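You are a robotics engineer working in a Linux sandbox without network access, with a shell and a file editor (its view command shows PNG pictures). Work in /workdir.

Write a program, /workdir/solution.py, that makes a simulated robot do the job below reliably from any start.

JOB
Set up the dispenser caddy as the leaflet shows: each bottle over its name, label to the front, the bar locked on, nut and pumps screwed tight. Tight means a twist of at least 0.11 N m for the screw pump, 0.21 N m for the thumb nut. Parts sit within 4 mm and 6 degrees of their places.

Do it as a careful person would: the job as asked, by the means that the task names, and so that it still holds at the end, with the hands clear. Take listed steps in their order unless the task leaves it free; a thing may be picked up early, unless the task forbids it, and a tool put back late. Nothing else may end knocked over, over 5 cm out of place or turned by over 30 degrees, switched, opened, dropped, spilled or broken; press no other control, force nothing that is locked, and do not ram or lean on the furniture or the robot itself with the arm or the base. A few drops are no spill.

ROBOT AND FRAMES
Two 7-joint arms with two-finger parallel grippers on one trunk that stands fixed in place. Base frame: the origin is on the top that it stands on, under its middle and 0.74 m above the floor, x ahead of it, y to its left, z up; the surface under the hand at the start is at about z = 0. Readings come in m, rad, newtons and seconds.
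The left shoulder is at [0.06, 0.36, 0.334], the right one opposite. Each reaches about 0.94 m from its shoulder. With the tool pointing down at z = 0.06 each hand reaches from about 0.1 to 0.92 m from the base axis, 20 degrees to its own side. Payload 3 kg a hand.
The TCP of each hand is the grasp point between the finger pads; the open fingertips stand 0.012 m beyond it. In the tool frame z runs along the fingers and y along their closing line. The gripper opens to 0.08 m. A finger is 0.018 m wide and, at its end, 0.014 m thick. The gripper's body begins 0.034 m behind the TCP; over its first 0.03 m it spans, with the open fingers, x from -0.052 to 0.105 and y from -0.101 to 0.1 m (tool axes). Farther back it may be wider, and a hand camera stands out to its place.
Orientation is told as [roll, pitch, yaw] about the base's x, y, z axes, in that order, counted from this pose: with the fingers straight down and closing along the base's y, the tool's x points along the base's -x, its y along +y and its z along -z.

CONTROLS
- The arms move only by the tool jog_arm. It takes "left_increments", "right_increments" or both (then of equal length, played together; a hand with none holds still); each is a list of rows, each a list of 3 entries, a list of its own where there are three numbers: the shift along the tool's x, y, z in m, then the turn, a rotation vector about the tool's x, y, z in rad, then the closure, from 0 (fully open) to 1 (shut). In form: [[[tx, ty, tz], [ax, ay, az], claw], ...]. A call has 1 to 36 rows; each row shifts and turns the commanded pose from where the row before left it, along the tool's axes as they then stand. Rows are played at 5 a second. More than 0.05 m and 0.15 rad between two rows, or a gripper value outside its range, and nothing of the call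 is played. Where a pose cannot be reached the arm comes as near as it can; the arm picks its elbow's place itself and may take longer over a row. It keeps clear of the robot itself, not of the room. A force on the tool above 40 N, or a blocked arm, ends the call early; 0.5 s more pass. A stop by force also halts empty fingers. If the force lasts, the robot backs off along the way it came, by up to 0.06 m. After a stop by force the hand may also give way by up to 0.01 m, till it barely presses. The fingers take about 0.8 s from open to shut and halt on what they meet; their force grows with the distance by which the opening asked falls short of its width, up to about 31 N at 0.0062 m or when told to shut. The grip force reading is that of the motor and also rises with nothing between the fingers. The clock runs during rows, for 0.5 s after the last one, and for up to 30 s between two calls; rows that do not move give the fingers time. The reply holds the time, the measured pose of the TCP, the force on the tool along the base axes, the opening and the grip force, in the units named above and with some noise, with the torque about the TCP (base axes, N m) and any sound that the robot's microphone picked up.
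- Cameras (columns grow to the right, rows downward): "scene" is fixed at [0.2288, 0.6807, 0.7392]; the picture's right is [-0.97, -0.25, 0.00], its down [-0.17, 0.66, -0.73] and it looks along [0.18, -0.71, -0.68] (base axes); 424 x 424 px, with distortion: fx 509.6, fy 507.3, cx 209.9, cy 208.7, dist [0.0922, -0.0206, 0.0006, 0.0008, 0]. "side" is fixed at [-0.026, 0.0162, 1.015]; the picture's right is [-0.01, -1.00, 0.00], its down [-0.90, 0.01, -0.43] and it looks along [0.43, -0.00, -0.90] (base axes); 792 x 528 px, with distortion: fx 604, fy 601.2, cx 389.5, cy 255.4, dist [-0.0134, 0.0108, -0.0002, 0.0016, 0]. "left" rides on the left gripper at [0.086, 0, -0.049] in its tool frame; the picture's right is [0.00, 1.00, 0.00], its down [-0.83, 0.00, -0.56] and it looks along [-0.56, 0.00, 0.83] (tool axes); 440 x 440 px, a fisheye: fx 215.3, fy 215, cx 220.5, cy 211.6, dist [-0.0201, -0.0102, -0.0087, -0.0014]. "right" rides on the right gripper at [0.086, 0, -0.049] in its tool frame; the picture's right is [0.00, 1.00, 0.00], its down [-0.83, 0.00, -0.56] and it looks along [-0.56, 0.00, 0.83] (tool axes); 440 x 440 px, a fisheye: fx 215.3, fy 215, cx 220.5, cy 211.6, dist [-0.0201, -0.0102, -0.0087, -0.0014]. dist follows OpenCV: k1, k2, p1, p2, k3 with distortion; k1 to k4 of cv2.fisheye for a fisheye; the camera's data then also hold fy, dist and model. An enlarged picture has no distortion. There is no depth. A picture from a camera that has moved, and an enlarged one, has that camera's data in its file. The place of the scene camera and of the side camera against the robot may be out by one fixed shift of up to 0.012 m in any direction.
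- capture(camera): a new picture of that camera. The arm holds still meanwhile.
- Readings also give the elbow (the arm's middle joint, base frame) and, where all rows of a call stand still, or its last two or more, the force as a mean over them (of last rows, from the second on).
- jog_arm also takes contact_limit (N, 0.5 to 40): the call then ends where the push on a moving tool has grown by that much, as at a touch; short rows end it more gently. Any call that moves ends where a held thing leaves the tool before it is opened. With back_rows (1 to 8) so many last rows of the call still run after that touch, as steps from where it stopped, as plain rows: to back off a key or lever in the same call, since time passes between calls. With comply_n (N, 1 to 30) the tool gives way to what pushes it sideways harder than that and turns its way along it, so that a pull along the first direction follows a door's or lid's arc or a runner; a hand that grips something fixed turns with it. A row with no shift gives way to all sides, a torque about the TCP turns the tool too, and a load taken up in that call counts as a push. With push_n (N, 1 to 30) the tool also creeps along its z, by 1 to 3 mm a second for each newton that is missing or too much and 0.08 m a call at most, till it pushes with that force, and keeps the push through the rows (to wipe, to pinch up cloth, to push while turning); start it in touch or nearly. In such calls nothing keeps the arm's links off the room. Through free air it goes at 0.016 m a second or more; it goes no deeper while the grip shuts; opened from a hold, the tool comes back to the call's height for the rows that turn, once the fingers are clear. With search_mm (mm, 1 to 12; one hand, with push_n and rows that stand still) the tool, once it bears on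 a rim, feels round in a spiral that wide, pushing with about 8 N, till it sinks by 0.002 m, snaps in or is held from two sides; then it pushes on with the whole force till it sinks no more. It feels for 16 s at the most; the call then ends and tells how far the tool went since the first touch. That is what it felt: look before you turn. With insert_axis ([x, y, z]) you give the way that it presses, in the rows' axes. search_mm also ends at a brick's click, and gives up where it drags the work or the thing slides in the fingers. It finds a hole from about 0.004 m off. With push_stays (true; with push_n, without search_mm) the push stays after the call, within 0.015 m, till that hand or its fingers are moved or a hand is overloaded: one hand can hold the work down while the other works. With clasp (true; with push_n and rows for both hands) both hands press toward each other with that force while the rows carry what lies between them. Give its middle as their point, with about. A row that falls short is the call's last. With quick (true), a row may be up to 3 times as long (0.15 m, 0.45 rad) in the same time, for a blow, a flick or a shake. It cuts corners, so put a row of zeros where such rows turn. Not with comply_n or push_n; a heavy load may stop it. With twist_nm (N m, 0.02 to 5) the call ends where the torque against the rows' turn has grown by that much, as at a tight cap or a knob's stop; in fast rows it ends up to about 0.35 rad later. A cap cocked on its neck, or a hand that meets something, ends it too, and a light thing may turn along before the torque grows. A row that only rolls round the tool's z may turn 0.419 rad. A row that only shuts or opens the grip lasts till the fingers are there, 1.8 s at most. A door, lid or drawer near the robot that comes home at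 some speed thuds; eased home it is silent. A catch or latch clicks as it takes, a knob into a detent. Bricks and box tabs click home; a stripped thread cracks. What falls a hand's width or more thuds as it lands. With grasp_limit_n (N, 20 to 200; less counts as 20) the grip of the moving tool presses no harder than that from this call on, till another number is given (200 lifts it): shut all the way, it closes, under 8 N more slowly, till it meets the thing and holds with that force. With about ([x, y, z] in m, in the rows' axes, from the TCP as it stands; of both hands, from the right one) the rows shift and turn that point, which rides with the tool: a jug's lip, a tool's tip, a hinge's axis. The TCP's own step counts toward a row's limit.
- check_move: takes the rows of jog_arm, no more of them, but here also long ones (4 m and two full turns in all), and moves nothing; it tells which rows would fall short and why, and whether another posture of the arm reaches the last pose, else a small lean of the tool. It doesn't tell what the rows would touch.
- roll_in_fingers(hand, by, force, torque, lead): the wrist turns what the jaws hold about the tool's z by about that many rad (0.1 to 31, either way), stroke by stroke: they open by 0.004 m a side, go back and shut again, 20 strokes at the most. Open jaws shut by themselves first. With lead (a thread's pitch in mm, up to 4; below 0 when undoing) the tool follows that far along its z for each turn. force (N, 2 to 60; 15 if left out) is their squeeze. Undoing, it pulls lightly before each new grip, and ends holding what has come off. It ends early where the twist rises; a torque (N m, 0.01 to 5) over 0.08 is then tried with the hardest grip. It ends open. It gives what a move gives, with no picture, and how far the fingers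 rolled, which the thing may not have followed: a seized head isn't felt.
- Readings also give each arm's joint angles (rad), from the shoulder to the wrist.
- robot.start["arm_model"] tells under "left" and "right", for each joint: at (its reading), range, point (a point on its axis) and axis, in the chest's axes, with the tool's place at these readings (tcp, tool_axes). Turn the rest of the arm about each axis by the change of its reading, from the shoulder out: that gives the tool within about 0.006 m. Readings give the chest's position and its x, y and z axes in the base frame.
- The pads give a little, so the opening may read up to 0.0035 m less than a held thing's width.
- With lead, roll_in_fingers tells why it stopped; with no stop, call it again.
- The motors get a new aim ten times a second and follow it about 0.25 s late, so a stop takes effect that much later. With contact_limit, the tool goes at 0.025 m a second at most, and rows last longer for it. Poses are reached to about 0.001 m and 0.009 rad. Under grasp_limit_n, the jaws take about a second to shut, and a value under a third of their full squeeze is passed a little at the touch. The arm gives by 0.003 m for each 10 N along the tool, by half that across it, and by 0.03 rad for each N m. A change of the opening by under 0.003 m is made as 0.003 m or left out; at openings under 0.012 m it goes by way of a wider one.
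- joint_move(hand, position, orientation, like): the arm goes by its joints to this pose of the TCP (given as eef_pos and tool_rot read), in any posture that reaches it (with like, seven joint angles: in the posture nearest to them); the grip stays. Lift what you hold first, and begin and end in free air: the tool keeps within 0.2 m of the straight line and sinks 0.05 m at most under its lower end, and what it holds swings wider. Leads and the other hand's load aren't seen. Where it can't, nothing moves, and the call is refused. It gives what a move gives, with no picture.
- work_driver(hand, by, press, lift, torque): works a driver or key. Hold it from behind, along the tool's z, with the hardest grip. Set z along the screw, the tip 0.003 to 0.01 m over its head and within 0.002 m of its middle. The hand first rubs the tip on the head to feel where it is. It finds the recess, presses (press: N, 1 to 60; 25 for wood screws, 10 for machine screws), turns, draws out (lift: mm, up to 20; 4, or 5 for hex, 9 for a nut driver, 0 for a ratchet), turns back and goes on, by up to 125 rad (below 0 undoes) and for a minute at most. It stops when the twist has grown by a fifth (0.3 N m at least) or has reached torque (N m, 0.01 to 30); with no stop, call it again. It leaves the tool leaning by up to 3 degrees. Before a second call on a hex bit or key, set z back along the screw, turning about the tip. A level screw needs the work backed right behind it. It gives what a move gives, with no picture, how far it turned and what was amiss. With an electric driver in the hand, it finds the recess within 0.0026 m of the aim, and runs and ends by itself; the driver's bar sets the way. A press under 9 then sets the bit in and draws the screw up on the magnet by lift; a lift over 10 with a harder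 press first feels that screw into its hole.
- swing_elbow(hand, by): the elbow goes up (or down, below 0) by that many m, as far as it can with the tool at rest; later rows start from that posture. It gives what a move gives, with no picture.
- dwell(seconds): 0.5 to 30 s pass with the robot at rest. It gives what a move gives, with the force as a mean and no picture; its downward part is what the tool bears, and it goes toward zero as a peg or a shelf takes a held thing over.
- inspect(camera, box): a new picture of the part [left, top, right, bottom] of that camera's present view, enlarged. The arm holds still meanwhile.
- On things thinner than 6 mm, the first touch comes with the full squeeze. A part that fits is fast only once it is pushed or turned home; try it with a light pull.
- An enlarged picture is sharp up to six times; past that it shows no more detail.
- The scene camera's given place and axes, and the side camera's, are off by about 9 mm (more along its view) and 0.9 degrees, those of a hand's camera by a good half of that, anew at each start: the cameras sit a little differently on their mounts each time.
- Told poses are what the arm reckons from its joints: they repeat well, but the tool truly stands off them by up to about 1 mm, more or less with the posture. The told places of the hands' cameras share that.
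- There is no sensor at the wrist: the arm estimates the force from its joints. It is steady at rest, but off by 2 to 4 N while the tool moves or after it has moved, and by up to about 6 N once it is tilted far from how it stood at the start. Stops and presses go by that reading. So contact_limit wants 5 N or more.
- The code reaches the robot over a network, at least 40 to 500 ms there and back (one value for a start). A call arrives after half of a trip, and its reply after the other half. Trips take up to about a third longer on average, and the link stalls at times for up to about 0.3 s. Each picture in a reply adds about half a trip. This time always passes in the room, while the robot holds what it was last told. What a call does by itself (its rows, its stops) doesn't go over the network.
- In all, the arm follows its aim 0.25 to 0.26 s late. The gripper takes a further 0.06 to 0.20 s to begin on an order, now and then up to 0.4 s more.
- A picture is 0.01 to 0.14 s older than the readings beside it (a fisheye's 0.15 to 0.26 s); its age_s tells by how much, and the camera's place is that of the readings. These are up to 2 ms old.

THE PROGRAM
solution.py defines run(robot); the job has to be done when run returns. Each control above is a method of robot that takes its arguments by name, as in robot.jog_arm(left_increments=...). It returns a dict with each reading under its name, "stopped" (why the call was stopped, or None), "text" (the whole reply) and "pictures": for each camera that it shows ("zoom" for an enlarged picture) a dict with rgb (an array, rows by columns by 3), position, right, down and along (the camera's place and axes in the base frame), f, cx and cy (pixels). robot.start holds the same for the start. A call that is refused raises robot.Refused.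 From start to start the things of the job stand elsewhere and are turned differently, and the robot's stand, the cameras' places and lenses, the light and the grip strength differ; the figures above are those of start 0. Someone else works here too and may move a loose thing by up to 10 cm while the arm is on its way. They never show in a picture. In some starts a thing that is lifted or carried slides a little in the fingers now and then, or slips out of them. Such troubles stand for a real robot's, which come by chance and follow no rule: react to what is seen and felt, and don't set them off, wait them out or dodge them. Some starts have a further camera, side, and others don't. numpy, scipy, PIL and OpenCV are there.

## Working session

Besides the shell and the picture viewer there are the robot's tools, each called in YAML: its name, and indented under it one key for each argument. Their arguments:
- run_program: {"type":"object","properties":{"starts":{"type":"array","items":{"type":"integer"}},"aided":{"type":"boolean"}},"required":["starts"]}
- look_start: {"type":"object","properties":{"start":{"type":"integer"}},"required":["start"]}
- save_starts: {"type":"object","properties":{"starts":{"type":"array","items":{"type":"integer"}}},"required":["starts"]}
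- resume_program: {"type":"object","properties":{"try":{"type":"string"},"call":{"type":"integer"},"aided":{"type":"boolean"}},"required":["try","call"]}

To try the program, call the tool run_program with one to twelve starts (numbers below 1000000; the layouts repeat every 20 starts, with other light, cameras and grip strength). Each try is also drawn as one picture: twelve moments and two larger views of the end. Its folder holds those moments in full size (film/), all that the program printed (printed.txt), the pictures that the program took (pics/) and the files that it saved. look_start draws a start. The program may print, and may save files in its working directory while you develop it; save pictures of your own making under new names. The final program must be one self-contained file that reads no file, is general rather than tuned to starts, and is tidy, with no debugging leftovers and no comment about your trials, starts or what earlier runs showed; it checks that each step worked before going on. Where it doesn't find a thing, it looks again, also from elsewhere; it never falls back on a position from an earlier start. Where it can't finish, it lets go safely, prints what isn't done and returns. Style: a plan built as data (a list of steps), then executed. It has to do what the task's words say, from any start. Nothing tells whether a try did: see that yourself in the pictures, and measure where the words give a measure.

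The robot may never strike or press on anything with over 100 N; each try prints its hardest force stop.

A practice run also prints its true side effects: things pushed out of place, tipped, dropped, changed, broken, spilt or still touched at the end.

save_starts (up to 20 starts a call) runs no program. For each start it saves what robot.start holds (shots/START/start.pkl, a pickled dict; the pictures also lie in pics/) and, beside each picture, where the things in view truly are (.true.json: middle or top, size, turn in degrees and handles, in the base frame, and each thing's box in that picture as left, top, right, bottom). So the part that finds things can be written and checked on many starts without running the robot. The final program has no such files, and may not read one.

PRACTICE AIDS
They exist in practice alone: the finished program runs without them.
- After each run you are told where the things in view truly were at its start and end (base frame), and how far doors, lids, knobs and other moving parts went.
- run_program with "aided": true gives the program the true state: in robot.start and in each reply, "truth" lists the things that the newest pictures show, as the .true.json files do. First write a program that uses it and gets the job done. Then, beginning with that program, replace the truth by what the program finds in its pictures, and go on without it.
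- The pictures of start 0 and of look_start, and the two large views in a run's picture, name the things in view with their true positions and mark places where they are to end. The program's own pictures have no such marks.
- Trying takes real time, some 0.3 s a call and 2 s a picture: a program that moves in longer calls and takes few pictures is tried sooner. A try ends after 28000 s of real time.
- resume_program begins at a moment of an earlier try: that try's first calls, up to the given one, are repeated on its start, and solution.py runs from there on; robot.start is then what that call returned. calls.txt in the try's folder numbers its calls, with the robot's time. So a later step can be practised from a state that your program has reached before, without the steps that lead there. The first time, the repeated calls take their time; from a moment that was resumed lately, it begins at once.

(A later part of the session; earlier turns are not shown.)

View /workdir/dev/v/a.png

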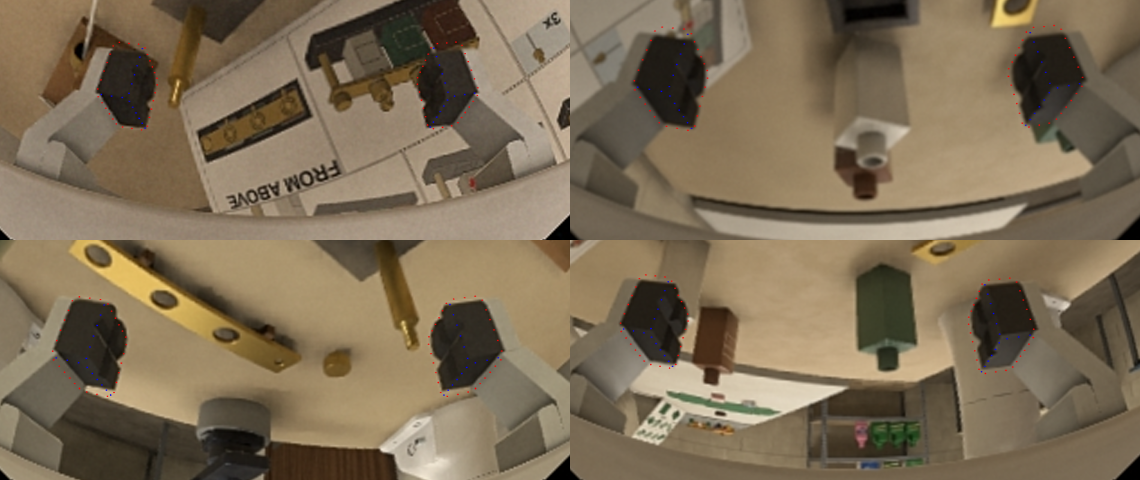

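```bash
cd /workdir && wc -l src/*.py && cat build.sh
```

```text
   278 src/a_geom.py
   191 src/b_models.py
   315 src/c_vision.py
   250 src/d_find.py
   367 src/e_arm.py
   255 src/f_plan.py
   572 src/g_job.py
  2228 total
#!/bin/bash
# build.sh [final]
cd /workdir; cat src/[a-z]_*.py > solution.py
[ "$1" = final ] || printf "\n\nimport sys; sys.path.insert(0,'/workdir/dev'); import harness; run = harness.wrapped(globals())\n" >> solution.py
python3 -m py_compile solution.py && wc -l solution.py
```

```bash
cd /workdir && cat src/a_geom.py src/b_models.py
```

```text
"""Set up the dispenser caddy: bottles, locking bar, thumb nut and pumps.

The hand cameras find each thing by its coloured silhouette and then place it by its edges.
The job is a list of steps (PLAN, at the end); every step is checked before the next begins.
Lengths are in metres, angles in radians, poses are 4 x 4 matrices.
"""
import heapq
import itertools
from dataclasses import dataclass, field, replace
from functools import cached_property, lru_cache, partial

import cv2
import numpy as np
from scipy.ndimage import gaussian_filter1d
from scipy.optimize import least_squares
from scipy.spatial import ConvexHull
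from scipy.spatial.transform import Rotation

# ------------------------------------------------------------------- poses

X, Y, Z = np.eye(3)
TURN = 2 * np.pi
HALF, QUARTER = TURN / 2, TURN / 4
DOWN = np.diag([-1.0, 1.0, -1.0])


def rotation(vector):
    return cv2.Rodrigues(np.array(vector, float))[0]


def rotation_vector(matrix):
    return Rotation.from_matrix(matrix).as_rotvec()


def frame(position=(0, 0, 0), axes=None):
    pose = np.eye(4)
    pose[:3, 3] = position
    if axes is not None:
        pose[:3, :3] = axes
    return pose


def spin(vector):
    return frame(axes=rotation(vector))


def standing(position, yaw):
    return frame(position, rotation(yaw * Z))


def inverse(pose):
    return frame(-pose[:3, :3].T @ pose[:3, 3], pose[:3, :3].T)


def apply(pose, points):
    return np.asarray(points, float) @ pose[:3, :3].T + pose[:3, 3]


def shifted(pose, offset):
    return frame(pose[:3, 3] + offset, pose[:3, :3])


def nudged(pose, step, pivot):
    """The pose turned by step[3:] about a pivot and shifted by step[:3], in base axes."""
    turn = rotation(step[3:])
    return frame(pivot + turn @ (pose[:3, 3] - pivot) + step[:3], turn @ pose[:3, :3])


def step_between(a, b, pivot):
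    """The step that nudges pose a into pose b."""
    change = b @ inverse(a)
    return np.r_[apply(change, pivot) - pivot, rotation_vector(change[:3, :3])]


def separation(a, b):
    """Distance and angle between two poses."""
    step = step_between(a, b, a[:3, 3])
    return np.linalg.norm(step[:3]), np.linalg.norm(step[3:])


def between(a, b, length, angle):
    """Poses on the straight way from a (left out) to b, at most this length and angle apart."""
    step = step_between(a, b, a[:3, 3])
    count = int(max(np.linalg.norm(step[:3]) / length, np.linalg.norm(step[3:]) / angle)) + 1
    return [nudged(a, step * (i + 1) / count, a[:3, 3]) for i in range(count)]


def along_path(poses, length, angle):
    return [pose for a, b in zip(poses, poses[1:]) for pose in between(a, b, length, angle)]


def wrap(angle):
    return (angle + HALF) % TURN - HALF


def heading(vector):
    return np.arctan2(vector[1], vector[0])


def compass(angle):
    return np.array([np.cos(angle), np.sin(angle), 0.0])


def angles(count):
    return np.arange(count) * TURN / count


def tilt_of(pose):
    return np.arccos(np.clip(pose[2, 2], -1, 1))


def turn_onto(a, b):
    """The shortest rotation vector that takes one direction to another."""
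    axis = np.cross(a, b)
    return unit(axis) * np.arctan2(np.linalg.norm(axis), a @ b)


def unit(vector):
    return vector / (np.linalg.norm(vector, axis=-1, keepdims=True) + 1e-12)


# ------------------------------------------------------------------ shapes


def edge_samples(a, b, one_face, other_face):
    """Rows of point, direction and the normals of the two faces, about every 3 mm of an edge."""
    count = int(np.linalg.norm(b - a) / 0.003 + 0.6) or 1
    share = (np.arange(count)[:, None] + 0.5) / count
    return np.hstack([a + share * (b - a), np.tile(np.r_[unit(b - a), one_face, other_face], (count, 1))])


class Solid:
    """A convex body: the hull of some corners."""

    def __init__(self, corners, colour=None):
        self.corners, self.colour = np.array(corners, float), colour
        self.hull = ConvexHull(self.corners)
        planes = np.unique(self.hull.equations.round(6) + 0.0, axis=0)
        self.normals, self.offsets = planes[:, :3], planes[:, 3]
        self.middle = self.corners.mean(0)
        self.radius = np.linalg.norm(self.corners - self.middle, axis=1).max()

    def moved(self, pose):
        return Solid(apply(pose, self.corners), self.colour)

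    def distance(self, points):
        """At most the true distance of each point; below zero inside."""
        return (self.normals @ points.T + self.offsets[:, None]).max(0)

    def entry(self, eye, rays, margin):
        """How far each unit ray runs until it enters the body, grown by a margin."""
        depth = np.full(len(rays), np.inf)
        towards = self.middle - eye
        near = np.flatnonzero(towards @ towards - (rays @ towards) ** 2 < (self.radius + 2 * abs(margin)) ** 2)
        rate = rays[near] @ self.normals.T + 1e-12
        crossing = (margin - self.normals @ eye - self.offsets) / rate
        enter = np.where(rate < 0, crossing, -np.inf).max(1)
        leave = np.where(rate > 0, crossing, np.inf).min(1)
        depth[near] = np.where((enter < leave) & (enter > 0), enter, np.inf)
        return depth

    def edges(self):
        normals = self.hull.equations[:, :3]
        for face, (corners, neighbours) in enumerate(zip(self.hull.simplices, self.hull.neighbors)):
            for k, other in enumerate(neighbours):
                if other > face and normals[face] @ normals[other] < 0.9999:
                    yield edge_samples(*self.corners[np.delete(corners, k)], normals[face], normals[other])

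    def skin(self, spacing):
        points = []
        for triangle in self.corners[self.hull.simplices]:
            count = int(np.linalg.norm(triangle - triangle[[1, 2, 0]], axis=1).max() / spacing) + 1
            i, j = np.triu_indices(count + 1)
            points.append(np.c_[i, j - i, count - j] / count @ triangle)
        points = np.vstack([self.corners] + points)
        return points[np.unique((points / spacing).round(), axis=0, return_index=True)[1]]


def box(xs, ys, zs, colour=None, bevel=0.0):
    """A cuboid; each extent is a pair, or a single number for a half width."""
    low, high = np.array([extent if np.ndim(extent) else (-extent, extent) for extent in (xs, ys, zs)]).T
    signs = np.array(list(itertools.product((-1, 1), repeat=3)))
    corners = [(low + high) / 2 + signs * ((high - low) / 2 - bevel * (1 - axis)) for axis in np.eye(3)]
    return Solid(np.unique(np.vstack(corners), axis=0), colour)


def ring(radius, z, x=0.0, sides=24):
    return np.array([(x, 0, z) + radius * compass(angle) for angle in angles(sides)])


def lathe(profile, colour=None, x=0.0, sides=24):
    """A round body about an upright axis, from pairs of radius and height."""
    return Solid(np.vstack([ring(radius, z, x, sides) for radius, z in profile]), colour)


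def rod(radius, bottom, top, colour=None, x=0.0, sides=24):
    return lathe([(radius, bottom), (radius, top)], colour, x, sides)


class Shape:
    """Solids, the rims of their openings (corners and facing, along z) and holes that one can see through.

    A turned shape looks the same from all round its z.
    """

    def __init__(self, solids, rims=(), holes=(), spacing=0.004, turned=False):
        self.solids, self.rims, self.holes, self.spacing, self.turned = solids, rims, holes, spacing, turned
        self.corners = np.vstack([solid.corners for solid in self.solids])
        self.low, self.high = self.corners.min(0), self.corners.max(0)
        self.middle = (self.low + self.high) / 2 * Z
        self.radius = np.linalg.norm(self.corners - self.middle, axis=1).max()
        self.colours = list(dict.fromkeys(solid.colour for solid in self.solids))

    def joined(self, other, pose):
        """This shape with another fixed to it; what ends up deep inside is left out."""
        solids = [solid.moved(pose) for solid in other.solids]
        rims = [(apply(pose, corners), pose[:3, :3] @ facing) for corners, facing in other.rims]
        return Shape(self.solids + [s for s in solids if self.distance(s.middle[None]) > -0.015], [*self.rims, *rims])

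    @cached_property
    def skin(self):
        points = np.vstack([solid.skin(self.spacing) for solid in self.solids])
        for corners, facing in self.rims:
            points = points[Solid(np.vstack([corners + 0.001 * facing, corners - 0.01 * facing])).distance(points) > 0]
        return points

    @cached_property
    def edge_table(self):
        rims = [edge_samples(corners[i - 1], corners[i], facing, 0 * Z)
                for corners, facing in self.rims for i in range(len(corners))]
        return np.vstack(rims + [edge for solid in self.solids for edge in solid.edges()])

    def distance(self, points):
        return np.min([solid.distance(points) for solid in self.solids], 0)

    def entry(self, eye, rays, margin):
        return np.min([solid.entry(eye, rays, margin) for solid in self.solids], 0)

    def edges(self, eye):
        """Points and directions of the edges that an eye sees, and which of them are outlines."""
        points, along, one_face, other_face = np.split(self.edge_table, 4, axis=1)
        one, other = [np.sum((eye - points) * face, 1) > 0 for face in (one_face, other_face)]
        outline = one != other
        index = np.flatnonzero(outline | one & (np.sum(one_face * other_face, 1) < 0.85))
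        depth = np.linalg.norm(points[index] - eye, axis=1)
        index = index[self.entry(eye, unit(points[index] - eye), -0.0002) > depth]
        return points[index], along[index], outline[index]


@dataclass(eq=False)
class Thing:
    shape: Shape
    pose: np.ndarray = None

    @property
    def middle(self):
        return apply(self.pose, self.shape.middle)

    @property
    def corners(self):
        return apply(self.pose, self.shape.corners)

    def entry(self, eye, rays, margin):
        return self.shape.entry(apply(inverse(self.pose), eye), rays @ self.pose[:3, :3], margin)


def lowest(shape, pose):
    return apply(pose, shape.corners)[:, 2].min()


def unhidden(eye, points, things, margin=-0.0003):
    rays, depth = unit(points - eye), np.linalg.norm(points - eye, axis=1)
    seen = np.ones(len(points), bool)
    for thing in things:
        seen[seen] = thing.entry(eye, rays[seen], margin) > depth[seen]
    return seen


# ------------------------------------------------------------------ models
# Each thing stands on its own z = 0; x runs along the caddy towards the post, -y is the front.

POCKETS = {'shampoo': -0.096, 'conditioner': -0.026, 'body wash': 0.044}
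POST = 0.112
POCKET_FLOOR, CADDY_TOP, POST_TOP, BAR_TOP, STUD_TOP = 0.008, 0.024, 0.098, 0.104, 0.118
BAR_MIDDLE = 0.003
NUT_LOOSE, NUT_PITCH = 0.111, 0.00125
COLLAR_TIGHT, COLLAR_LOOSE, COLLAR_PITCH = 0.108, 0.114, 0.003
TUBE, TUBE_WIDTH = 0.078, 0.005
STAND_HOLES, STAND_TOP = (-0.065, 0.0, 0.065), 0.094
LABEL = (-0.017, 0.017), (0.029, 0.066)
BOTTLE_HALF = 0.023
REST_TOP = 0.012
PUMP_ROLL = 1.17
FINGER_ROOM = 0.011
SHOULDERS = {'left': np.array([0.06, 0.36, 0.334]), 'right': np.array([0.06, -0.36, 0.334])}
CAMERA, CAMERA_SLANT = np.array([0.086, 0, -0.049]), 0.597


def square(half, z, x):
    return np.array([(x + i * half, j * half, z) for i, j in ((-1, -1), (1, -1), (1, 1), (-1, 1))])


def caddy_shape():
    stud = lathe([(0.0039, POST_TOP), (0.0039, STUD_TOP - 0.001), (0.003, STUD_TOP)], 'brass', POST, 16)
    return Shape([box(0.13, 0.034, (0, CADDY_TOP), 'dark'), rod(0.008, CADDY_TOP, POST_TOP, 'brass', POST), stud],
                 [(square(0.0245, CADDY_TOP, x), Z) for x in POCKETS.values()])


def bottle_shape(colour):
    """The upright faces of a white bottle take on the colour of the table: they count as pale."""
    return Shape([box(BOTTLE_HALF, BOTTLE_HALF, (0, 0.090), 'pale' if colour == 'white' else colour, 0.0015),
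                  lathe([(0.011, 0.090), (0.0114, 0.110), (0.0103, 0.112)], colour)], [(ring(0.0088, 0.112), Z)])


def bar_shape():
    holes = [(0.013, x - BAR_MIDDLE) for x in POCKETS.values()] + [(0.0048, POST - BAR_MIDDLE)]
    return Shape([box(0.123, 0.019, (0, 0.006), 'brass')],
                 [(ring(radius, z, x), facing) for radius, x in holes for z, facing in ((0, -Z), (0.006, Z))],
                 [ring(radius - 0.001, 0.003, x) for radius, x in holes])


def nut_shape():
    wheel = lathe([(0.014, 0.007), (0.0148, 0.008), (0.0148, 0.020), (0.014, 0.021)], 'brass')
    return Shape([wheel, rod(0.009, 0, 0.007, 'brass')], [(ring(0.0045, 0), -Z)], turned=True)


def pump_shape():
    """Its z = 0 is the underside of the collar."""
    head = lathe([(0.0085, 0.029), (0.0091, 0.030), (0.0091, 0.0395), (0.0082, 0.041)], 'brass')
    spout = [apply(frame((0, -y, z), rotation((QUARTER + slant) * X)), ring(0.003, 0, sides=12))
             for y, z, slant in ((0.008, 0.0357, 0), (0.0247, 0.0357, 0), (0.0271, 0.0349, 0.63), (0.0291, 0.031, 1.26))]
    return Shape([rod(0.0146, 0, 0.0187, 'brass'), rod(0.004, 0.0187, 0.029, 'brass', sides=12), head,
                  Solid(np.vstack(spout[:2]), 'brass'), Solid(np.vstack(spout[1:]), 'brass'),
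                  rod(TUBE_WIDTH / 2, -TUBE, 0, 'white', sides=12)], spacing=0.003)


def stand_shape():
    walls = [box(xs, 0.024, (0.008, 0.086), 'wood') for xs in ((-0.095, -0.086), (0.086, 0.095))]
    return Shape([box(0.095, 0.045, (0, 0.008), 'wood'), box(0.095, 0.024, (0.086, STAND_TOP), 'wood')] + walls,
                 [(ring(0.004, STAND_TOP, x, 12), Z) for x in STAND_HOLES])


def rest_shape():
    ends = [box(xs, 0.026, (0, 0.012), 'wood') for xs in ((-0.0745, -0.0665), (0.0665, 0.0745))]
    return Shape([box(0.0665, 0.004, (0, 0.012), 'wood')] + ends)


def leaflet_shape():
    outline = ((-0.096, 0), (0.089, 0.265), (0.096, 0))
    return Shape([Solid([(x, y, z) for x in (-0.21, 0.21) for y, z in outline], 'print')], spacing=0.01)


@lru_cache(None)
def hand_shape(millimetres):
    """The gripper at an opening, in the tool's frame."""
    solids = [box(0.021, 0.101, (-0.055, -0.034)), box(0.032, 0.103, (-0.108, -0.048)),
              box((-0.052, -0.03), 0.03, (-0.092, -0.046)), box((0.074, 0.106), 0.015, (-0.078, -0.04)),
              box((0.03, 0.09), 0.009, (-0.13, -0.066)), rod(0.052, -0.26, -0.105, sides=12)]
    for side in (-1, 1):
        def slab(half, inner, outer, z):
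            return [(x, side * (millimetres / 2000 + y), z) for x in (-half, half) for y in (inner, outer)]
        solids += [Solid(slab(0.009, 0, 0.014, 0.012) + slab(0.009, 0, 0.015, -0.007)),
                   Solid(slab(0.0095, 0.007, 0.016, -0.004) + slab(0.0105, 0.017, 0.032, -0.022)),
                   Solid(slab(0.0105, 0.011, 0.032, -0.022) + slab(0.0105, 0.011, 0.034, -0.036))]
    return Shape(solids)


def hand_at(pose, opening):
    return Thing(hand_shape(round(opening * 1000)), pose)


def limb(a, b, radius):
    return Thing(Shape([rod(radius, 0, np.linalg.norm(b - a), sides=8)]), frame(a, rotation(turn_onto(Z, b - a))))


def robot_body():
    """The feet of both arms and the mast between them."""
    foot = Shape([rod(0.07, 0, 0.42, sides=12), box((-0.155, 0.04), 0.095, (0, 0.11))], spacing=0.012)
    mast = Shape([rod(0.055, 0, 0.04, sides=12), box((-0.04, 0.045), 0.035, (0, 0.7))], spacing=0.008)
    return [Thing(foot, frame(shoulder * (1, 1, 0))) for shoulder in SHOULDERS.values()] + [Thing(mast, frame())]


@dataclass
class Grip:
    """A point of a part at which the fingers can close on it."""
    spot: np.ndarray
    width: float
    sides: int      # from how many ways round its z they can come; with none they pinch it from end to end

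    @property
    def round(self):
        return self.sides > 4


@dataclass(eq=False)
class Item(Thing):
    """A thing on the table, with what is known about finding and handling it."""
    name: str = ''
    rests: tuple = (frame(),)   # the poses in which it rests, but for their place and yaw
    twins: tuple = ()           # changes of its pose that are hard to tell from afar
    same: tuple = (frame(),)    # changes of its pose that leave its shape as it is
    grips: tuple = ()           # the best first
    goals: tuple = ()           # the places in which it is to end
    tries: list = field(default_factory=list)   # the arms and poses with which it has been reached for

    @property
    def sides(self):
        return self.grips[0].sides if self.grips else 0

    @property
    def spot(self):
        return self.grips[0].spot if self.grips else self.shape.middle

    def grip(self, grasp):
        """The grip that goes with a grasp, a pose of the hand in the part's frame."""
        pads, endwise = apply(grasp, 0.003 * Z), abs(grasp[2, 1]) > 0.7
        return min(self.grips, key=lambda grip: np.linalg.norm(pads - grip.spot) + (endwise == bool(grip.sides)))

    def width(self, grasp):
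        return self.grip(grasp).width

    def opening(self, grasp):
        return self.width(grasp) + FINGER_ROOM

    def drift(self, pose):
        """How far its parts are from where another pose has them."""
        return np.linalg.norm(apply(pose, self.shape.corners) - self.corners, axis=1).max()

    def tried(self, arm, hand):
        return sum(other is arm and np.dot(separation(pose, hand), (1, 0.1)) < 0.04 for other, pose in self.tries)


def lying(shape, roll=0.0, slope=0.0):
    """The pose of a shape on the table, its z along -y."""
    pose = spin((QUARTER - slope) * X) @ spin(roll * Z)
    return shifted(pose, -lowest(shape, pose) * Z)


def overturned(shape):
    return frame(shape.high[2] * Z, rotation(HALF * X))


def make_bottle(name, colour):
    shape = bottle_shape(colour)
    return Item(shape, name=name + ' bottle', rests=(frame(), lying(shape)), same=[spin(a * Z) for a in angles(4)],
                grips=[Grip(z * Z, 2 * BOTTLE_HALF, 4) for z in (0.085, 0.07, 0.045, 0.02)] + [Grip(0.103 * Z, 0.0228, 12)])


def make_bar():
    shape = bar_shape()
    return Item(shape, name='bar', rests=(frame(), frame(REST_TOP * Z)), same=(frame(), overturned(shape)),
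                twins=[frame(z * Z) @ spin(a * Z) for z in (0, -REST_TOP, REST_TOP) for a in (0, HALF)][1:],
                grips=[Grip(np.array([x, 0, 0.004]), 0.038, 2) for x in (0.006, -0.064, 0.075)])


def make_nut():
    shape = nut_shape()
    rests = frame(), overturned(shape), lying(shape), lying(shape, slope=-TURN / 24), lying(shape, slope=0.63)
    return Item(shape, name='nut', rests=rests, same=[spin(a * Z) for a in angles(12)],
                grips=[Grip(z * Z, 0.03, 12) for z in (0.0145, 0.0075)])


def make_pump():
    shape = pump_shape()
    grips = [Grip(z * Z, 0.0295 if z > 0 else TUBE_WIDTH, 12) for z in (0.016, 0.01, -0.03, -0.05, -0.068)]
    return Item(shape, name='pump', rests=[lying(shape, roll) for roll in (-PUMP_ROLL, PUMP_ROLL)],
                twins=[spin(a * Z) for a in angles(8)[1:]], grips=grips + [Grip(0.0205 * Z, 0.041, 0)])
```

```bash
cd /workdir && cat src/c_vision.py
```

```text
# ---------------------------------------------------------------- pictures

# Each material is a line through colours: red and blue against green, and brightness,
# all as logarithms and counted from the colour of the table.
PALETTE = {
    'table': [(0.01, -0.02, -0.8), (0, 0, -0.2), (-0.01, 0.015, 0.25)],
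    'dark': [(-0.03, 0.10, -1.9), (-0.045, 0.13, -0.6)],
    'white': [(-0.04, 0.07, -0.3), (-0.06, 0.10, 0.1), (-0.09, 0.16, 0.45)],
    'green': [(-0.2, -0.1, -0.9), (-0.5, -0.1, -1.2), (-0.3, 0.04, -0.55), (-0.19, 0.15, 0.0)],
    'brown': [(0.3, -0.2, -1.9), (0.42, -0.45, -1.2), (0.27, -0.15, -0.75), (0.18, 0.02, -0.5), (0.04, 0.14, -0.05)],
    'wood': [(0.11, -0.08, -0.1), (0.17, -0.22, -0.55), (0.16, -0.27, -1.1)],
    'brass': [(0.16, -0.62, -0.9), (0.08, -0.42, -0.3), (0.03, -0.33, 0.35), (-0.1, -0.15, 0.6), (-0.12, 0.15, 0.85)],
}
COLOUR_SPREAD = np.array([0.035, 0.045, 0.2], np.float32)
TABLE_POINTS = np.array([(x, y, 0) for x in np.arange(0.12, 0.5, 0.008) for y in np.arange(-0.52, 0.62, 0.008)])


def classify(colours):
    """For each material, how likely each colour belongs to it."""
    colours, distances = colours / COLOUR_SPREAD, []
    for line in PALETTE.values():
        line, pieces = np.array(line, np.float32) / COLOUR_SPREAD, []
        for a, b in zip(line, line[1:]):
            share = np.clip((colours - a) @ (b - a) / ((b - a) @ (b - a)), 0, 1)
            pieces.append(np.linalg.norm(colours - a - share[..., None] * (b - a), axis=-1))
        distances.append(np.min(pieces, 0))
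    odds = np.exp(-2 * (distances - np.min(distances, 0)))
    likely = dict(zip(PALETTE, odds / odds.sum(0)))
    likely['brown'] = likely['brown'] + 0.8 * likely['wood']
    likely['pale'] = likely['white'] + 0.87 * likely['table']
    likely['print'] = 1 - likely['table']
    return likely


def sample(image, pixels):
    pixels = pixels.astype(np.float32)
    return cv2.remap(image, pixels[..., 0], pixels[..., 1], cv2.INTER_LINEAR, borderMode=cv2.BORDER_REPLICATE)


class Camera:
    """How a hand's camera truly sits against its told pose, and the colours that it has shown for the table."""

    def __init__(self):
        self.error, self.table = np.eye(4), []


class View:
    """A picture with its camera. Screens are parts of the robot in its way; detail is an enlarged part of it."""

    def __init__(self, picture, camera, screens):
        self.rgb = np.asarray(picture['rgb'], np.float32)
        axes = np.c_[picture['right'], picture['down'], picture['along']]
        self.told = frame(picture['position'], Rotation.from_matrix(axes).as_matrix())
        self.focal = np.array([picture['f'], picture.get('fy', picture['f'])], float)
        self.centre = np.array([picture['cx'], picture['cy']], float)
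        self.size = np.array(self.rgb.shape[1::-1])
        self.fisheye = picture['dist'] if picture.get('model') == 'fisheye' else None
        self.camera, self.screens, self.detail = camera, screens, None

    @property
    def pose(self):
        return self.told @ self.camera.error

    @property
    def eye(self):
        return self.pose[:3, 3]

    @cached_property
    def smooth(self):
        return cv2.GaussianBlur(np.log(self.rgb + 30), (0, 0), 0.7)

    @cached_property
    def materials(self):
        logs = np.log(cv2.GaussianBlur(self.rgb, (0, 0), 0.7) + 6)
        colours = np.dstack([logs[..., 0] - logs[..., 1], logs[..., 2] - logs[..., 1], logs.mean(2)])
        points = TABLE_POINTS[self.sees(TABLE_POINTS)]
        if len(points) > 500:
            table = sample(colours, self.project(points)[None])[0]
            alike = np.abs(table[:, :2] - np.median(table[:, :2], 0)).sum(1)
            self.camera.table.append(np.median(table[alike <= np.median(alike)], 0))
        return classify(colours - np.median(self.camera.table, 0))

    def pixels(self, local):
        """Pixels of points in the camera's frame."""
        off = np.hypot(local[..., 0], local[..., 1]) + 1e-12
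        if self.fisheye is None:
            bent = off / np.maximum(local[..., 2], 1e-4)
        else:
            angle = np.minimum(np.arctan2(off, local[..., 2]), 1.3)
            bent = angle * (1 + sum(k * angle ** (2 * i + 2) for i, k in enumerate(self.fisheye)))
        return self.centre + self.focal * local[..., :2] * (bent / off)[..., None]

    def project(self, points):
        return self.pixels(apply(inverse(self.pose), points))

    def shows(self, pixels):
        inside = ((pixels >= 3) & (pixels <= self.size - 4)).all(-1)
        if self.fisheye is not None:
            inside &= np.linalg.norm(pixels - self.centre, axis=-1) < self.size[0] / 2 - 5
        return inside

    def sees(self, points, things=()):
        """Which points are in the picture and behind neither these things nor the robot."""
        return (self.shows(self.project(points)) & unhidden(self.eye, points, things)
                & unhidden(self.eye, points, self.screens, 0.001))


# ------------------------------------------------------------- silhouettes


class Window:
    """A small pinhole picture of a ball of space: what each pixel gains if a new thing explains it.

    A pixel gains 1 where it has the new thing's colour and nothing known accounts for that, and
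    loses 1 where it shows the table or a known thing that the new thing would have to hide.
    """

    def __init__(self, view, scene, colours, centre=None, radius=np.inf, size=112):
        axes, half = view.pose[:3, :3], 1.55
        distance = 0.4 if centre is None else np.linalg.norm(centre - view.eye)
        if distance > 1.3 * radius:
            forward = unit(centre - view.eye)
            right = unit(np.cross(axes[:, 1], forward))
            axes, half = np.c_[right, np.cross(forward, right), forward], radius / np.sqrt(distance ** 2 - radius ** 2)
        self.pose, self.size, self.focal = frame(view.eye, axes), size, size / 2 / half
        line = (np.arange(size) - (size - 1) / 2) / self.focal
        local = unit(np.dstack(np.meshgrid(line, line) + (np.ones((size, size)),)))
        self.rays = local @ axes.T
        pixels = view.pixels(self.rays @ view.pose[:3, :3])
        seen = {name: sample(image, pixels) for name, image in view.materials.items()}
        explained, self.depth = self.explain(seen, scene, view.screens)
        inside = np.clip((view.size[0] / 2 - 5 - np.linalg.norm(pixels - view.centre, axis=-1)) / 25, 0, 1)
        inside[[0, -1]] = inside[:, [0, -1]] = 0
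        self.seen = np.dstack([seen[colour] for colour in colours])
        self.fresh = (self.seen - explained[..., None]) * inside[..., None]
        self.area = local[..., 2] ** 3 * 0.3 * distance / self.focal ** 2 * inside
        self.limit = np.where(self.fresh > 0, np.inf, self.depth[..., None])

    def explain(self, seen, scene, screens):
        """How well the known scene accounts for each pixel, and the depth of the thing that does."""
        eye, rays = self.pose[:3, 3], self.rays.reshape(-1, 3)
        ground = eye - rays * eye[2] / np.minimum(rays[:, 2:], -1e-3)
        explained = np.where(scene.on_table(ground), seen['table'].ravel(), 1.0)
        depth = np.full(len(rays), np.inf)
        for thing in scene.things + screens:
            own_eye, own_rays = apply(inverse(thing.pose), eye), rays @ thing.pose[:3, :3]
            for solid in thing.shape.solids:
                entry = solid.entry(own_eye, own_rays, 0.001 if solid.colour else 0.002)
                hit = entry < np.inf
                fits = seen[solid.colour].ravel()[hit] if solid.colour not in (None, 'print') else 1.0
                explained[hit] = np.maximum(explained[hit], fits)
                depth[hit] = np.minimum(depth[hit], entry[hit])
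        return explained.reshape(self.size, -1), depth.reshape(self.size, -1)

    def project(self, points):
        local = apply(inverse(self.pose), points)
        return (self.size - 1) / 2 + self.focal * local[..., :2] / np.maximum(local[..., 2:], 0.004)

    def paint(self, shape, pose):
        """The shape's silhouette: rows, columns and layers of colour, and the depth at each."""
        eye, patches = apply(inverse(pose), self.pose[:3, 3]), []
        for depth, solid in sorted(((np.linalg.norm(s.middle - eye), s) for s in shape.solids), key=lambda r: -r[0]):
            depth += 0.5 * solid.radius
            patches.append((solid.corners, (depth, shape.colours.index(solid.colour))))
            if solid.colour == 'pale':
                heights = solid.corners @ pose[2, :3]
                patches.append((solid.corners[heights > heights.max() - 0.006], (depth, shape.colours.index('white'))))
        patches += [(hole, (0, 0)) for hole in shape.holes]
        pixels = (3 * self.project(apply(pose, np.vstack([patch[0] for patch in patches])))).round().astype(np.int32)
        fine, first = np.zeros((3 * self.size, 3 * self.size, 2), np.float32), 0
        for corners, paint in patches:
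            cv2.fillConvexPoly(fine, cv2.convexHull(pixels[first:first + len(corners)]), paint)
            first += len(corners)
        canvas = fine[::3, ::3]
        rows, columns = np.nonzero(canvas[..., 0] > 0)
        depths, layers = canvas[rows, columns].T
        return (rows, columns, layers.astype(int)), depths

    def tally(self, shape, pose):
        """Over the part of a silhouette that is not hidden: the gain, the area of the right colour, the whole area."""
        spot, depths = self.paint(shape, pose)
        area = self.area[spot[:2]] * (depths < self.limit[spot])
        return area @ self.fresh[spot], area @ self.seen[spot], area.sum()


def seeds(shape, rests, views, scene, count=20000):
    """Promising poses: ways to rest (any way at all, if none are given) laid on pixels of the shape's colour."""
    random = np.random.default_rng(0)
    marks = [(point, shape.colours.index(solid.colour)) for solid in shape.solids for point in solid.skin(shape.spacing)]
    points, layers = map(np.array, zip(*[marks[i] for i in random.permutation(len(marks))[:48]]))
    windows = [Window(view, scene, shape.colours, size=400) for view in views]
    spots = [window.rays[(window.fresh[..., 0] > 0.5) & (window.rays[..., 2] < -0.2)] for window in windows]
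    spots = np.vstack([np.c_[rays, np.tile(view.eye, (len(rays), 1))] for rays, view in zip(spots, views)])
    if not len(spots):
        return []
    weight = -spots[:, 2] ** 3
    rays, eyes = np.split(spots[random.choice(len(spots), count, p=weight / weight.sum())], 2, axis=1)
    anchors = random.choice(points[layers == 0], count)
    if rests:
        ways = np.array(rests)[random.integers(len(rests), size=count)]
        axes = Rotation.from_rotvec(random.uniform(0, TURN, (count, 1)) * Z).as_matrix() @ ways[:, :3, :3]
        anchors = np.einsum('nij,nj->ni', axes, anchors)
        heights = anchors[:, 2] + ways[:, 2, 3]
    else:
        axes = Rotation.from_quat(random.normal(size=(count, 4))).as_matrix()
        anchors = np.einsum('nij,nj->ni', axes, anchors)
        heights = random.uniform(0, 0.14, count)
    origins = eyes + rays * ((heights - eyes[:, 2]) / rays[:, 2])[:, None] - anchors
    placed = np.einsum('nij,kj->nki', axes, points) + origins[:, None]
    score = np.where(scene.on_table(origins) & (placed[..., 2].min(1) > -0.004), 0.0, -np.inf)
    for window in windows:
        pixels = np.clip(window.project(placed).round().astype(int), 0, window.size - 1)
        spot = pixels[..., 1], pixels[..., 0], layers
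        shown = np.linalg.norm(placed - window.pose[:3, 3], axis=2) + 0.01 < window.limit[spot]
        score += (window.fresh[spot] * shown).mean(1)
    chosen = []
    for i in np.argsort(-score)[:600]:
        if score[i] > 0 and all(np.abs(placed[i] - placed[k]).max() > 0.006 + 0.15 * shape.radius for k in chosen):
            chosen.append(i)
    return [frame(origins[i], axes[i]) for i in chosen[:40]]


# ------------------------------------------------------------------- edges

MODEL_ERROR = 0.0003


def visible_edges(view, thing, scene):
    """The edges that a view shows: pixels, normals, which are outlines, and how a step of the thing moves them."""
    points, along, outline = thing.shape.edges(apply(inverse(thing.pose), view.eye))
    points, along = apply(thing.pose, points), along @ thing.pose[:3, :3].T
    keep = view.sees(points, scene.things) & (np.abs(np.sum(unit(points - view.eye) * along, 1)) < 0.96)
    points, pixels = points[keep], view.project(points[keep])
    normals = unit(view.project(points + 1e-4 * along[keep]) - pixels)[:, ::-1] * [-1, 1]
    slope = np.array([np.sum((view.project(points + 1e-6 * axis) - pixels) * normals, 1) for axis in np.eye(3)]).T / 1e-6
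    return pixels, normals, outline[keep], np.c_[slope, np.cross(points - thing.middle, slope)]


def edges_across(view, pixels, normals, reach):
    """For each half pixel along the normals: its offset, and the contrast where there is an edge."""
    offsets = np.arange(-reach - 1, reach + 1.25, 0.5)
    line = pixels[:, None] + offsets[None, :, None] * normals[:, None]
    tangents = (normals[:, ::-1] * [1, -1])[:, None]
    profile = np.mean([sample(view.smooth, line + k * tangents) for k in (-2, -1, 0, 1, 2)], 0)
    contrast = np.linalg.norm(profile[:, 2:] - profile[:, :-2], axis=2)
    before, here, after = contrast[:, :-2], contrast[:, 1:-1], contrast[:, 2:]
    exact = offsets[2:-2] + 0.25 * np.clip((after - before) / np.maximum(2 * here - before - after, 1e-6), -1, 1)
    return exact, np.where((here >= before) & (here > after), here, 0)


def clarity(contrast):
    return np.clip((contrast - 0.015) / 0.06, 0, 1)


def swivelled(thing, view, scene, turns):
    """A thing's pose after the one of some turns about its z that puts the most of its outline on edges."""
    def votes(turn):
        pixels, normals, outline, _ = visible_edges(view, Thing(thing.shape, thing.pose @ spin(turn * Z)), scene)
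        offsets, contrast = edges_across(view, pixels[outline], normals[outline], 3)
        return np.sum((clarity(contrast) * np.exp(-0.5 * (offsets / 1.5) ** 2)).max(1) - 0.35) - 18 * abs(turn)

    return thing.pose @ spin(max(turns, key=votes) * Z)


def scan_edges(thing, views, scene, freedom):
    """Move a thing within its freedom to where the most of its outline lies near edges."""
    scans, reach = [], 40
    for view in views:
        pixels, normals, outline, jacobian = visible_edges(view, thing, scene)
        chosen = np.flatnonzero(outline)[::1 + outline.sum() // 150]
        if len(chosen) > 2:
            edges = clarity(edges_across(view, pixels[chosen], normals[chosen], reach)[1])
            scans.append((edges.astype(np.float32), jacobian[chosen] @ freedom))
    random, best = np.random.default_rng(0), np.zeros((1, 6))
    for scale in (0.7, 0.4, 0.25, 0.15, 0.08) if scans else ():
        trials = np.vstack([best, best[random.integers(len(best), size=500)] + scale * random.normal(size=(500, 6))])
        trials, hits = trials * freedom.any(0), []
        for edges, jacobian in scans:
            spread = 1.2 + 0.5 * scale * np.median(np.linalg.norm(jacobian, axis=1))
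            nearness = np.exp(-0.5 * (np.arange(-int(3 * spread), int(3 * spread) + 1) / spread) ** 2)
            near = np.minimum(cv2.filter2D(edges, -1, nearness[None], borderType=cv2.BORDER_CONSTANT), 1)
            near[:, [0, -1]] = 0
            columns = np.clip(2 * (trials @ jacobian.T + reach) + 0.5, 0, 4 * reach).astype(int)
            hits.append(near[np.arange(len(near)), columns])
        best = trials[np.argsort(0.03 * np.sum(trials ** 2, 1) - np.hstack(hits).mean(1))[:30]]
    thing.pose = nudged(thing.pose, freedom @ best[0], thing.middle)


def fit_edges(thing, views, scene, freedom):
    """Move a thing within its freedom onto the edges in the views.

    Returns the share of its outline that was found, and the information on its six coordinates.
    """
    start, views = thing.pose, views + [view.detail for view in views if view.detail]
    scan_edges(thing, views, scene, freedom)
    for reach, crease_weight in ((3, 0), (2.5, 0.3), (2, 0.3), (2, 0.3)):
        information, pull, found = np.zeros((6, 6)), np.zeros(6), [np.zeros(3)]
        for view in views:
            pixels, normals, outline, jacobian = visible_edges(view, thing, scene)
            if len(pixels) > 2:
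                variance = 5 * (1 + np.sum((MODEL_ERROR * jacobian[:, :3]) ** 2, 1))
                offsets, contrast = edges_across(view, pixels, normals, reach)
                merit = contrast / (contrast + 0.1) * np.exp(-0.7 * (offsets / reach) ** 2)
                likeliest = np.arange(len(pixels)), merit.argmax(1)
                offset, clear = offsets[likeliest], clarity(contrast[likeliest])
                weight = clear * np.where(outline, 1, crease_weight) / (1 + (2 * offset / reach) ** 2) ** 2 / variance
                information += jacobian.T @ (jacobian * weight[:, None])
                pull += jacobian.T @ (weight * offset)
                found.append((clear * np.exp(-0.5 * (offset / 1.2) ** 2))[outline])
        drift = np.linalg.pinv(freedom) @ step_between(start, thing.pose, apply(start, thing.shape.middle))
        step = freedom @ np.linalg.solve(freedom.T @ information @ freedom + np.eye(6), freedom.T @ pull - drift)
        thing.pose = nudged(thing.pose, step, thing.middle)
    return np.concatenate(found).mean(), information
```

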